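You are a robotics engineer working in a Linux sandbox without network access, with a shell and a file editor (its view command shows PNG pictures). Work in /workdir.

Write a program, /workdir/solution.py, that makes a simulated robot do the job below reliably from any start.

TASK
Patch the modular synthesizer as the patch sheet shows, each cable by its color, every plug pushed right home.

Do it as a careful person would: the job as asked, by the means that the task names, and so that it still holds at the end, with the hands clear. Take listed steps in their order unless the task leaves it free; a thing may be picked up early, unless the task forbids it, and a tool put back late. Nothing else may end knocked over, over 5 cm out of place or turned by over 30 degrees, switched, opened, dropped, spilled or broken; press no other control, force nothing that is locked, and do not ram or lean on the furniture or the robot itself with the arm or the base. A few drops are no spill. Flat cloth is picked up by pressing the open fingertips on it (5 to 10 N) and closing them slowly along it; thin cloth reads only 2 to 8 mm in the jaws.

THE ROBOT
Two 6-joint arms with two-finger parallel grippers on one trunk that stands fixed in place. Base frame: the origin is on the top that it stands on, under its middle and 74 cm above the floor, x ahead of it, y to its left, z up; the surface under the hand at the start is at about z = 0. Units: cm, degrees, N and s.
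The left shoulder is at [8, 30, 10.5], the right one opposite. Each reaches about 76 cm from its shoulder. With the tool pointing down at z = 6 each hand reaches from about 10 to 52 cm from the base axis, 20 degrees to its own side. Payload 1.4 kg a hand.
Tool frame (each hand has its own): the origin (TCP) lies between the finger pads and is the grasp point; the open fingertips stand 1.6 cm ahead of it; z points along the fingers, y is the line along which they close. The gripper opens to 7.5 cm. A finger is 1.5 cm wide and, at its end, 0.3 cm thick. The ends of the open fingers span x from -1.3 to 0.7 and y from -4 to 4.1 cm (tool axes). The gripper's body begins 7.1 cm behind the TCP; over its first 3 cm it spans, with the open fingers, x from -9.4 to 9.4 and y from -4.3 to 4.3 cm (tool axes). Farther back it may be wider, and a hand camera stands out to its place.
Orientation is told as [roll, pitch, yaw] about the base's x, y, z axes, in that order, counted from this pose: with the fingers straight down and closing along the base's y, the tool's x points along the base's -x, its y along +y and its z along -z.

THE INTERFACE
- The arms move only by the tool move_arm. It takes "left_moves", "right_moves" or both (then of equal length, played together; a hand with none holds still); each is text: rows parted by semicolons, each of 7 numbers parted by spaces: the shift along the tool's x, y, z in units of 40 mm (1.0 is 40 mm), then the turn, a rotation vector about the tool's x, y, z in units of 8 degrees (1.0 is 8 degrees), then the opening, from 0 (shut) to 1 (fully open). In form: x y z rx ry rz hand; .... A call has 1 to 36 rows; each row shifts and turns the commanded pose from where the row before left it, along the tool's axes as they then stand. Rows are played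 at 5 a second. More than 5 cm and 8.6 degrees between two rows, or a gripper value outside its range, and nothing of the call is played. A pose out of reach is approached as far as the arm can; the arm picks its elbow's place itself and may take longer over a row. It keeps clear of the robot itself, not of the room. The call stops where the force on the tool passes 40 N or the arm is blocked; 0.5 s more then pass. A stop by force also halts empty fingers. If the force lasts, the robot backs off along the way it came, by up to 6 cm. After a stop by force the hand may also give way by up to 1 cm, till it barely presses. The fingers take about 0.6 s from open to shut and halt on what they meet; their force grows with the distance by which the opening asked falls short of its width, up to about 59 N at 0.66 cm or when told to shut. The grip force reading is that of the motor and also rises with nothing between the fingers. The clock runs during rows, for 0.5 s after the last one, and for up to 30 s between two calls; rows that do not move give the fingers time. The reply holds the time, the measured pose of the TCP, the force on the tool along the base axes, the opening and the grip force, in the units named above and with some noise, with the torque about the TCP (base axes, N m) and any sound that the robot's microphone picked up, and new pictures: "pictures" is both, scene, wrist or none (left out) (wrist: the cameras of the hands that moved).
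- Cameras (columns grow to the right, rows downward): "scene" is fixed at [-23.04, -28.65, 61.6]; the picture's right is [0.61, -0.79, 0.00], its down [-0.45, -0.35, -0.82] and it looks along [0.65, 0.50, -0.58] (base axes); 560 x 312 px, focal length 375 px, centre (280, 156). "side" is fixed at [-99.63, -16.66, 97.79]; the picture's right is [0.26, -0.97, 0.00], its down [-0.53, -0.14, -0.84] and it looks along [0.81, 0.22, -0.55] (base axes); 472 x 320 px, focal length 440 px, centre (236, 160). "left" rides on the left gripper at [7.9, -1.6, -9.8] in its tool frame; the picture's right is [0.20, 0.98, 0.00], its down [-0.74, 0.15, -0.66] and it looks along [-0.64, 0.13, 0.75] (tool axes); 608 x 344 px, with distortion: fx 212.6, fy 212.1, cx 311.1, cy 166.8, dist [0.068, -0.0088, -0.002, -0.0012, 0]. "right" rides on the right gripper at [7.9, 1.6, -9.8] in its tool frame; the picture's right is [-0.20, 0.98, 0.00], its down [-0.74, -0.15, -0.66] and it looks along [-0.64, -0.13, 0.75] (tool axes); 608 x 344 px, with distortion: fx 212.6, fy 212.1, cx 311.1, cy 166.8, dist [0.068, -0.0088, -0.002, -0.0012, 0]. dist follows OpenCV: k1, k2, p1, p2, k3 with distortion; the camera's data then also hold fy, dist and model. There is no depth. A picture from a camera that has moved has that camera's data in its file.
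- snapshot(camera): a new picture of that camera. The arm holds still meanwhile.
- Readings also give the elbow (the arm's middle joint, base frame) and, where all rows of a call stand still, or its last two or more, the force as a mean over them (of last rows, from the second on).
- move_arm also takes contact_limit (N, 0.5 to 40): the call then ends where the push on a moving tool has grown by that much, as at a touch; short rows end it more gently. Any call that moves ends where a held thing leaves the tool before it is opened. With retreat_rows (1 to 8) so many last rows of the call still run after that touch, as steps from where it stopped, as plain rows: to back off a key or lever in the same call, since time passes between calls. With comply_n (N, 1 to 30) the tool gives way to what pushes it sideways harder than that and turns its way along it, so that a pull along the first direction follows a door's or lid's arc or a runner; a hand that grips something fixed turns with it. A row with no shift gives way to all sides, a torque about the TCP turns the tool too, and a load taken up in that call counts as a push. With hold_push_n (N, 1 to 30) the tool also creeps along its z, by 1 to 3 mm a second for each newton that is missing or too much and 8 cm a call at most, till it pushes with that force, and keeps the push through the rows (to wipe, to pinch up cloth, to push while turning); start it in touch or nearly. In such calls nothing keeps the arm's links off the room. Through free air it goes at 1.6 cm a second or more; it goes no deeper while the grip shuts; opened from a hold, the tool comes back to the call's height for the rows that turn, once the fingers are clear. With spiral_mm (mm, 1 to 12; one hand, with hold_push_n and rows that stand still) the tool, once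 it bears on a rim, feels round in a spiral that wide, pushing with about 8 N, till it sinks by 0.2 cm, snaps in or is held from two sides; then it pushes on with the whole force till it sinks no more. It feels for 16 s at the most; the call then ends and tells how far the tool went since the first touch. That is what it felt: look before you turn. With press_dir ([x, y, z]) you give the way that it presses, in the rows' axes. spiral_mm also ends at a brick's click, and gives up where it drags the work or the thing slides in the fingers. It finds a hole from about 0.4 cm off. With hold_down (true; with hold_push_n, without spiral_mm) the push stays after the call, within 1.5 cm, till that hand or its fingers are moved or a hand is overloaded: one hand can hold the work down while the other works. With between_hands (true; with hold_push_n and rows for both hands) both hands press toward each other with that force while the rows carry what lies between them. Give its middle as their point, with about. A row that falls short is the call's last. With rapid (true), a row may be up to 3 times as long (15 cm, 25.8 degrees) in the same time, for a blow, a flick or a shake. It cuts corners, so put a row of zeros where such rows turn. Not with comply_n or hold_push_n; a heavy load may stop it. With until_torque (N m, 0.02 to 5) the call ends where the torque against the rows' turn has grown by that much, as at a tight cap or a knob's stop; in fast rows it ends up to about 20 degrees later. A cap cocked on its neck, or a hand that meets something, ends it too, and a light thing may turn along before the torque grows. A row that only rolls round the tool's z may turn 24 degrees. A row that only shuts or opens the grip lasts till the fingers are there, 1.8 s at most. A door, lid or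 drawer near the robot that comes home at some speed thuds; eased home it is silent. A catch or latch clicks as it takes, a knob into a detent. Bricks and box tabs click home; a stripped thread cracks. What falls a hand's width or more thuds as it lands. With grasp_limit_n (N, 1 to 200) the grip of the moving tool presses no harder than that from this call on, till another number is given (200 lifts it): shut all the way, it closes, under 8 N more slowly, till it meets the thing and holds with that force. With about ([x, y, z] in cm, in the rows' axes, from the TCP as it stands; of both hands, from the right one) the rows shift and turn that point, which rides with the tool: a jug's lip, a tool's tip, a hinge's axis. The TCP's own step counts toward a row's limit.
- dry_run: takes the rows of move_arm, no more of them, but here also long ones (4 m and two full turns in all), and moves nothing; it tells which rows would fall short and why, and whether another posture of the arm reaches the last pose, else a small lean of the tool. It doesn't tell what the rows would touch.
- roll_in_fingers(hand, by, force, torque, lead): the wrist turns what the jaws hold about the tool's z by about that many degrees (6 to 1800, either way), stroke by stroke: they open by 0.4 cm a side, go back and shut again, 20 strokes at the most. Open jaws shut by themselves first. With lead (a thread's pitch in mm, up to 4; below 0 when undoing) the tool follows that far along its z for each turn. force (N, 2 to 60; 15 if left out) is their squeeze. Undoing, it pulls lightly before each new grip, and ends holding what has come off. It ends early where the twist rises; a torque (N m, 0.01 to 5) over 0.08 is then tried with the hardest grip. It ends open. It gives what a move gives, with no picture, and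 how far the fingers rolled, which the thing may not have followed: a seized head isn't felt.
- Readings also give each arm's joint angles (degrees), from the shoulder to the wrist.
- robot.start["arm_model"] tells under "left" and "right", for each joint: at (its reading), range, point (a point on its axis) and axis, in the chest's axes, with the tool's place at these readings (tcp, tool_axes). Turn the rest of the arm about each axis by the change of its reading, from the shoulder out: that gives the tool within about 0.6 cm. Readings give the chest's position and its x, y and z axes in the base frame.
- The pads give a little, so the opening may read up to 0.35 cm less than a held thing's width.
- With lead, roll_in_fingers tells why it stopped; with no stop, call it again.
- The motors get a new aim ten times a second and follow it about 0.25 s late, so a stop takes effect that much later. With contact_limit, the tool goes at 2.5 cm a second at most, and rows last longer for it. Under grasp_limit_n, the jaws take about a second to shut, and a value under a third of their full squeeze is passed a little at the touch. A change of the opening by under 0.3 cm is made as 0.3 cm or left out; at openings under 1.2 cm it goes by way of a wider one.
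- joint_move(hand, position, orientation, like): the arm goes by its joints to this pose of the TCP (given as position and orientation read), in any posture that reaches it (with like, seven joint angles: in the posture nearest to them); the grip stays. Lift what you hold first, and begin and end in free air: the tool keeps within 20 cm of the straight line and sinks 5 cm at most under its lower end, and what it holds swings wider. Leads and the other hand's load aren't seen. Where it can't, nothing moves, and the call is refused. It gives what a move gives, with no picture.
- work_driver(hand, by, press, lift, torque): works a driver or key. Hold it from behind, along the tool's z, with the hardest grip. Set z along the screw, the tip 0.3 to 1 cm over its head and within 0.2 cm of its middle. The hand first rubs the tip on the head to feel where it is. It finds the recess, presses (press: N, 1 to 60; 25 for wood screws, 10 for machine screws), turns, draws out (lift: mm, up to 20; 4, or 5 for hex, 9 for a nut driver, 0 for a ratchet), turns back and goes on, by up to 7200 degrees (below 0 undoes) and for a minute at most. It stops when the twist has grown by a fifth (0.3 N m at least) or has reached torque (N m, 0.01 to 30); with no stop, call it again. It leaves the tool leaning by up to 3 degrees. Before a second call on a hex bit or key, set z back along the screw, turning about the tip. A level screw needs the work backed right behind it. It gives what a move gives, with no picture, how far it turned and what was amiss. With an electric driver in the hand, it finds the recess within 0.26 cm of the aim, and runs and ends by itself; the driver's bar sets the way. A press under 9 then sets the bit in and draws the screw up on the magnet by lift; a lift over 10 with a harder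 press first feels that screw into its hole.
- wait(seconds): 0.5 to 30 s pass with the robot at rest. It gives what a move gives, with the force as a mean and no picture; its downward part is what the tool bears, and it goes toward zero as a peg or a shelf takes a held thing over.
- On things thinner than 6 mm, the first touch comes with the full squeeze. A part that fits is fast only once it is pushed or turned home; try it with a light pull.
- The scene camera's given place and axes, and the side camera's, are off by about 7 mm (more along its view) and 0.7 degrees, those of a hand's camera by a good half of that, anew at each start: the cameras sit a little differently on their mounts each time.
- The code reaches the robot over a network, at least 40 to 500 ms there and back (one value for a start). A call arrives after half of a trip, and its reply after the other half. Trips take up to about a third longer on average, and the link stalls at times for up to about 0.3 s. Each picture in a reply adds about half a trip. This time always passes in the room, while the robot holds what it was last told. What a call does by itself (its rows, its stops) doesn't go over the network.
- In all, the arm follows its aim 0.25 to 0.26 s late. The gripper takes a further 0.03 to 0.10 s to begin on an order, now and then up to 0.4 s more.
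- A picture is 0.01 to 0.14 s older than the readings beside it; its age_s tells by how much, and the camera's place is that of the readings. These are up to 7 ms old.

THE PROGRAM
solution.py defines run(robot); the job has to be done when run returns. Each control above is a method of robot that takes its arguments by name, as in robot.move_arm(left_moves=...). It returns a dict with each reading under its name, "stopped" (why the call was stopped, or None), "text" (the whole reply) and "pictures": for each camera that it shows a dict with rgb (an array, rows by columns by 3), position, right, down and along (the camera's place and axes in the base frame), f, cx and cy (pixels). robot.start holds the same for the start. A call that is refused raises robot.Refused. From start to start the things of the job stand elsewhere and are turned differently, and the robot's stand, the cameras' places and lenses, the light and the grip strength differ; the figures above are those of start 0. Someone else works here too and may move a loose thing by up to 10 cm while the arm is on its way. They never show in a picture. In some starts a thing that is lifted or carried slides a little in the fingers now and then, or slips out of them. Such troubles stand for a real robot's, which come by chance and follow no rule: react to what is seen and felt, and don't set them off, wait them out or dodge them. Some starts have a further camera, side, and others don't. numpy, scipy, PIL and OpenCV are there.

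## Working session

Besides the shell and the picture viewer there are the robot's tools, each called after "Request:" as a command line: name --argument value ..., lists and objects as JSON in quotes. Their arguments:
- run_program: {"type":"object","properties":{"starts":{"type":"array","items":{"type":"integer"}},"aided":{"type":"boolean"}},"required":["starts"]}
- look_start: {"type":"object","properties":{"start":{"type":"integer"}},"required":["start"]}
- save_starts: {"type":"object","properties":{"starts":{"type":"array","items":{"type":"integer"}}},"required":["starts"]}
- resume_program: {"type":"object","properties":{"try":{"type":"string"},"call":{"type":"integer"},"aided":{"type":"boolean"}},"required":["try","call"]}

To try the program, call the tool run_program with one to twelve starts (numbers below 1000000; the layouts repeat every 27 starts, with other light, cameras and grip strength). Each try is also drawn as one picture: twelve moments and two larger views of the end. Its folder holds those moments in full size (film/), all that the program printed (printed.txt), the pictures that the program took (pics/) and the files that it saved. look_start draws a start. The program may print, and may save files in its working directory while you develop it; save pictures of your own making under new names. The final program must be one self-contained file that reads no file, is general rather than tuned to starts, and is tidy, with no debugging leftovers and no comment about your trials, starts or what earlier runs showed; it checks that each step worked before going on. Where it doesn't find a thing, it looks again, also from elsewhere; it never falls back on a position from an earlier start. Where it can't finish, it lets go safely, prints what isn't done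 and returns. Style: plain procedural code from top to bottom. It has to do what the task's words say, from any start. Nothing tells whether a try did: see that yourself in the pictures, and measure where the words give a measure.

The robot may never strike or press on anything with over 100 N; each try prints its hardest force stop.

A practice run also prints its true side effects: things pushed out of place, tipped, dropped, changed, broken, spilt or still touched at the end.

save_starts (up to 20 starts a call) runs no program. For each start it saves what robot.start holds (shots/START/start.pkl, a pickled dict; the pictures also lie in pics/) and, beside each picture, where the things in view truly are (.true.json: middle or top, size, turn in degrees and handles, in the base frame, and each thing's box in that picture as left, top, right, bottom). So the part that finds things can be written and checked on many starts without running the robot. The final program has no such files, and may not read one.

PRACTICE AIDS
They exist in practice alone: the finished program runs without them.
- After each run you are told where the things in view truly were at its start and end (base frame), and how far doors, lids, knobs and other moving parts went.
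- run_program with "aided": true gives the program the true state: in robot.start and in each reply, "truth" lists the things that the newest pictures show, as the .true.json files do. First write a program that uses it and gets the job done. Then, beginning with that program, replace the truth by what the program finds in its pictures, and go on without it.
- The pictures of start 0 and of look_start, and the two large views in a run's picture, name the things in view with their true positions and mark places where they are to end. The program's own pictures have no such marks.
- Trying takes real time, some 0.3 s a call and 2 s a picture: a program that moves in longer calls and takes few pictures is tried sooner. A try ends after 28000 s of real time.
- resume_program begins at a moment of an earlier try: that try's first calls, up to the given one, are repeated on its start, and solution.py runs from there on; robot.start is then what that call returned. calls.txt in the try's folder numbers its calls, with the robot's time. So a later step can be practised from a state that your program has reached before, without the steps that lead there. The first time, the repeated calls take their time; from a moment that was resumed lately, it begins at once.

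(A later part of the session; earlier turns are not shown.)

Request:
run_program --starts '[151,158,149,148]'

```text
start 151: the program ran to its end; ended at 1343 s after 503 calls; force stops 0; side effects: none; picture: runs/045_start151/film.png
truly, at the start (base frame, cm): yellow patch cable middle [27.0, -17.3, 0.3]; yellow plug middle [17.9, -24.0, 0.6], turned -44.0 degrees; yellow plug middle [20.5, -26.5, 0.6], turned -45.0 degrees; red patch cable middle [10.6, -2.9, 0.3]; red plug middle [2.5, -10.8, 0.6], turned -37.0 degrees; red plug middle [5.5, -13.0, 0.6], turned -37.0 degrees; green patch cable middle [23.3, 16.1, 0.3]; green plug middle [19.0, 4.1, 0.6], turned -11.0 degrees; green plug middle [22.7, 3.3, 0.6], turned -11.0 degrees; blue patch cable middle [69.6, -41.6, 0.3]; blue plug middle [63.2, -51.0, 0.6], turned -24.0 degrees; blue plug middle [66.7, -52.6, 0.6], turned -24.0 degrees; white patch cable middle [55.4, -42.3, 0.3]; white plug middle [44.8, -46.3, 0.6], turned -60.0 degrees; white plug middle [46.8, -49.6, 0.6], turned -60.0 degrees; patch sheet middle [53.6, 1.4, 13.3], turned -46.0 degrees
truly, at the end (base frame, cm): yellow patch cable middle [38.7, -4.2, 8.2]; yellow plug middle [41.6, -10.8, 6.2], turned -102.0 degrees; yellow plug middle [33.6, -8.1, 6.2], turned -64.0 degrees; red patch cable middle [45.4, -9.2, 11.0]; red plug middle [46.9, -16.3, 6.2], turned -81.0 degrees; red plug middle [38.8, -13.5, 6.2], turned -53.0 degrees; green patch cable middle [40.8, -13.9, 7.9]; green plug middle [36.1, -10.6, 6.2], turned -48.0 degrees; green plug middle [52.2, -21.7, 6.2], turned 29.0 degrees; blue patch cable middle [54.0, -18.5, 8.9]; blue plug middle [57.5, -27.2, 6.2], turned -160.0 degrees;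 blue plug middle [44.1, -19.0, 6.2], turned -84.0 degrees; white patch cable middle [59.2, -28.0, 9.4]; white plug middle [49.4, -24.4, 6.3], turned -76.0 degrees; white plug middle [60.0, -29.8, 6.3], turned -2.0 degrees

start 158: the program ran to its end; ended at 4392 s after 1131 calls; force stops 0; side effects: none; picture: runs/045_start158/film.png
truly, at the start (base frame, cm): yellow patch cable middle [47.8, 30.9, 0.3]; yellow plug middle [38.9, 37.1, 0.6], turned -126.0 degrees; yellow plug middle [36.6, 34.0, 0.6], turned -126.0 degrees; red patch cable middle [74.3, 45.9, 0.3]; red plug middle [64.9, 52.2, 0.6], turned -114.0 degrees; red plug middle [63.3, 48.7, 0.6], turned -114.0 degrees; green patch cable middle [55.8, 31.1, 0.3]; green plug middle [50.6, 41.0, 0.6], turned -170.0 degrees; green plug middle [46.9, 40.3, 0.6], turned -170.0 degrees; blue patch cable middle [11.5, -0.6, 0.3]; blue plug middle [11.0, 10.6, 0.6], turned -165.0 degrees; blue plug middle [7.3, 10.0, 0.6], turned -167.0 degrees; white patch cable middle [17.9, -9.4, 0.4]; white plug middle [16.6, 2.1, 0.6], turned -163.0 degrees; white plug middle [11.9, 0.3, 0.7], turned -160.0 degrees; patch sheet middle [53.1, -4.5, 13.3], turned -135.0 degrees
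truly, at the end (base frame, cm): yellow patch cable middle [55.3, 17.3, 10.0]; yellow plug middle [48.1, 15.5, 6.2], turned -138.0 degrees; yellow plug middle [50.9, 23.6, 6.2], turned -122.0 degrees; red patch cable middle [50.2, 13.6, 11.5]; red plug middle [42.6, 10.3, 6.2], turned 168.0 degrees; red plug middle [45.4, 18.3, 6.2], turned -122.0 degrees; green patch cable middle [42.3, 16.1, 7.1]; green plug middle [48.3, 21.1, 6.2], turned -107.0 degrees; green plug middle [37.2, 5.0, 6.2], turned -111.0 degrees; blue patch cable middle [35.8, 6.6, 8.6]; blue plug middle [39.9, 13.1, 6.2], turned -115.0 degrees; blue plug middle [31.7, -0.3, 6.2], turned 17.0 degrees; white patch cable middle [43.5, 6.6, 10.2]; white plug middle [34.5, 7.8, 6.2], turned 80.0 degrees
Not done: the white plug in input 2 of the AMPLIFIER.

start 149: the program ran to its end; ended at 2014 s after 659 calls; force stops 0; side effects: none; picture: runs/045_start149/film.png
truly, at the start (base frame, cm): yellow patch cable middle [31.5, 11.0, 0.3]; yellow plug middle [25.7, 1.3, 0.6], turned -21.0 degrees; yellow plug middle [29.2, -0.1, 0.6], turned -21.0 degrees; red patch cable middle [9.7, 2.7, 0.3]; red plug middle [4.9, -7.5, 0.6], turned -16.0 degrees; red plug middle [8.6, -8.5, 0.6], turned -16.0 degrees; green patch cable middle [24.3, -14.8, 0.3]; green plug middle [11.5, -14.2, 0.6], turned -84.0 degrees; green plug middle [11.9, -18.0, 0.6], turned -84.0 degrees; blue patch cable middle [73.5, -37.4, 0.3]; blue plug middle [69.7, -48.1, 0.6], turned -9.0 degrees; blue plug middle [73.5, -48.7, 0.6], turned -9.0 degrees; white patch cable middle [57.6, -37.7, 0.3]; white plug middle [46.2, -36.6, 0.6], turned -83.0 degrees; white plug middle [46.7, -40.4, 0.6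], turned -83.0 degrees; modular synthesizer middle [48.9, -16.7, 3.2], turned -43.0 degrees
truly, at the end (base frame, cm): yellow patch cable middle [36.6, -12.4, 7.0]; yellow plug middle [33.6, -8.1, 6.2], turned -27.0 degrees; yellow plug middle [41.8, -10.5, 6.2], turned -40.0 degrees; red patch cable middle [43.4, -18.9, 6.3]; red plug middle [47.3, -15.8, 6.3], turned 17.0 degrees; green patch cable middle [43.2, -16.8, 7.6]; green plug middle [36.2, -10.6, 6.2], turned -36.0 degrees; green plug middle [52.9, -21.0, 6.2], turned 16.0 degrees; blue patch cable middle [55.6, -18.4, 8.3]; blue plug middle [44.7, -18.6, 6.2], turned -72.0 degrees; blue plug middle [58.4, -26.2, 6.2], turned -63.0 degrees; white patch cable middle [54.0, -23.7, 8.5]; white plug middle [61.0, -28.7, 6.2], turned 128.0 degrees; white plug middle [50.2, -23.8, 6.2], turned -68.0 degrees

start 148: the program ran to its end; ended at 1245 s after 442 calls; force stops 0; side effects: none; picture: runs/045_start148/film.png
truly, at the start (base frame, cm): yellow patch cable middle [24.1, -12.0, 0.3]; yellow plug middle [16.2, -18.3, 0.6], turned -62.0 degrees; yellow plug middle [17.9, -21.7, 0.6], turned -62.0 degrees; red patch cable middle [14.9, -4.6, 0.3]; red plug middle [3.9, -7.2, 0.6], turned -67.0 degrees; red plug middle [5.3, -10.7, 0.6], turned -67.0 degrees; green patch cable middle [22.1, 8.3, 0.3]; green plug middle [13.4, -1.1, 0.6], turned -34.0 degrees; green plug middle [16.5, -3.2, 0.6], turned -34.0 degrees; blue patch cable middle [72.7, -49.8, 0.3]; blue plug middle [61.6, -52.0, 0.6], turned -69.0 degrees; blue plug middle [62.9, -55.5, 0.6], turned -69.0 degrees; white patch cable middle [61.9, -45.5, 0.3]; white plug middle [50.6, -45.3, 0.6], turned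 -81.0 degrees; white plug middle [51.2, -49.1, 0.6], turned -81.0 degrees; modular synthesizer middle [46.8, -18.9, 3.2], turned -47.0 degrees
truly, at the end (base frame, cm): yellow patch cable middle [39.9, -11.3, 9.2]; yellow plug middle [32.0, -9.5, 6.2], turned -69.0 degrees; yellow plug middle [40.1, -12.4, 6.2], turned -3.0 degrees; red patch cable middle [44.7, -10.7, 12.1]; red plug middle [37.2, -15.0, 6.2], turned -38.0 degrees; red plug middle [45.3, -17.9, 6.2], turned -24.0 degrees; green patch cable middle [40.2, -15.6, 7.9]; green plug middle [50.5, -23.4, 6.2], turned 154.0 degrees; green plug middle [34.5, -12.1, 6.2], turned 2.0 degrees; blue patch cable middle [53.3, -21.0, 8.2]; blue plug middle [42.5, -20.6, 6.2], turned -61.0 degrees; blue plug middle [55.7, -28.9, 6.2], turned -37.0 degrees; white patch cable middle [57.0, -30.0, 9.4]; white plug middle [47.7, -26.1, 6.2], turned -86.0 degrees; white plug middle [58.2, -31.6, 6.2], turned 3.0 degrees
```

```bash
cd /workdir; cmp solution.py final_045.py && echo same; ls runs | tail -5; ls runs/045_start158/film; cat runs/045_start158/printed.txt
```

```text
same
044_start131
045_start148
045_start149
045_start151
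045_start158
00_0s.png
01_239s.png
02_677s.png
03_1119s.png
04_1568s.png
05_2015s.png
06_2635s.png
07_3018s.png
08_3274s.png
09_3522s.png
10_3936s.png
11_4392s.png
Not done: the white plug in input 2 of the AMPLIFIER.
```

View /workdir/runs/045_start158/film.png

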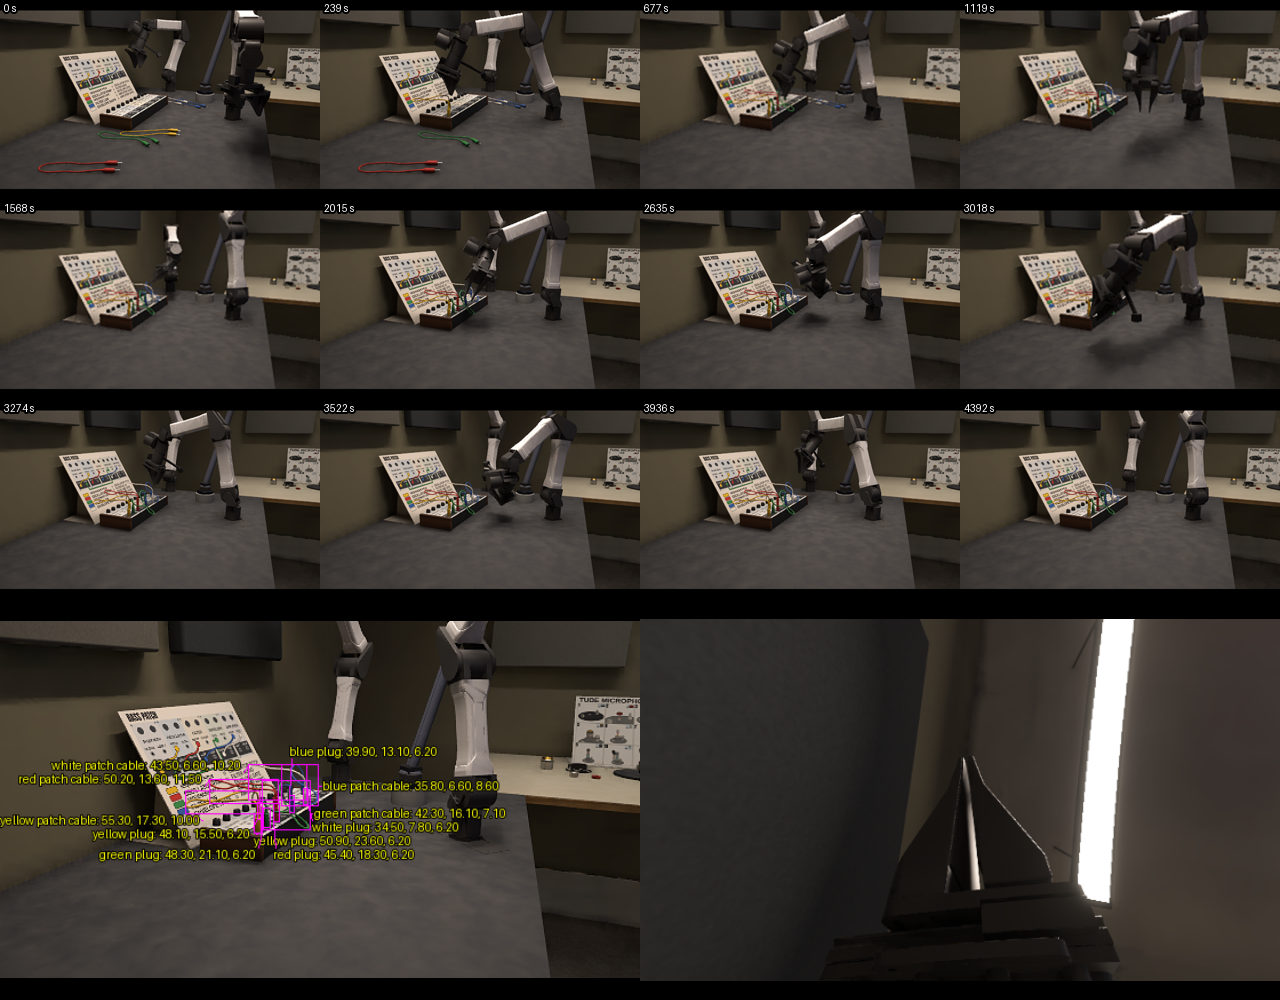

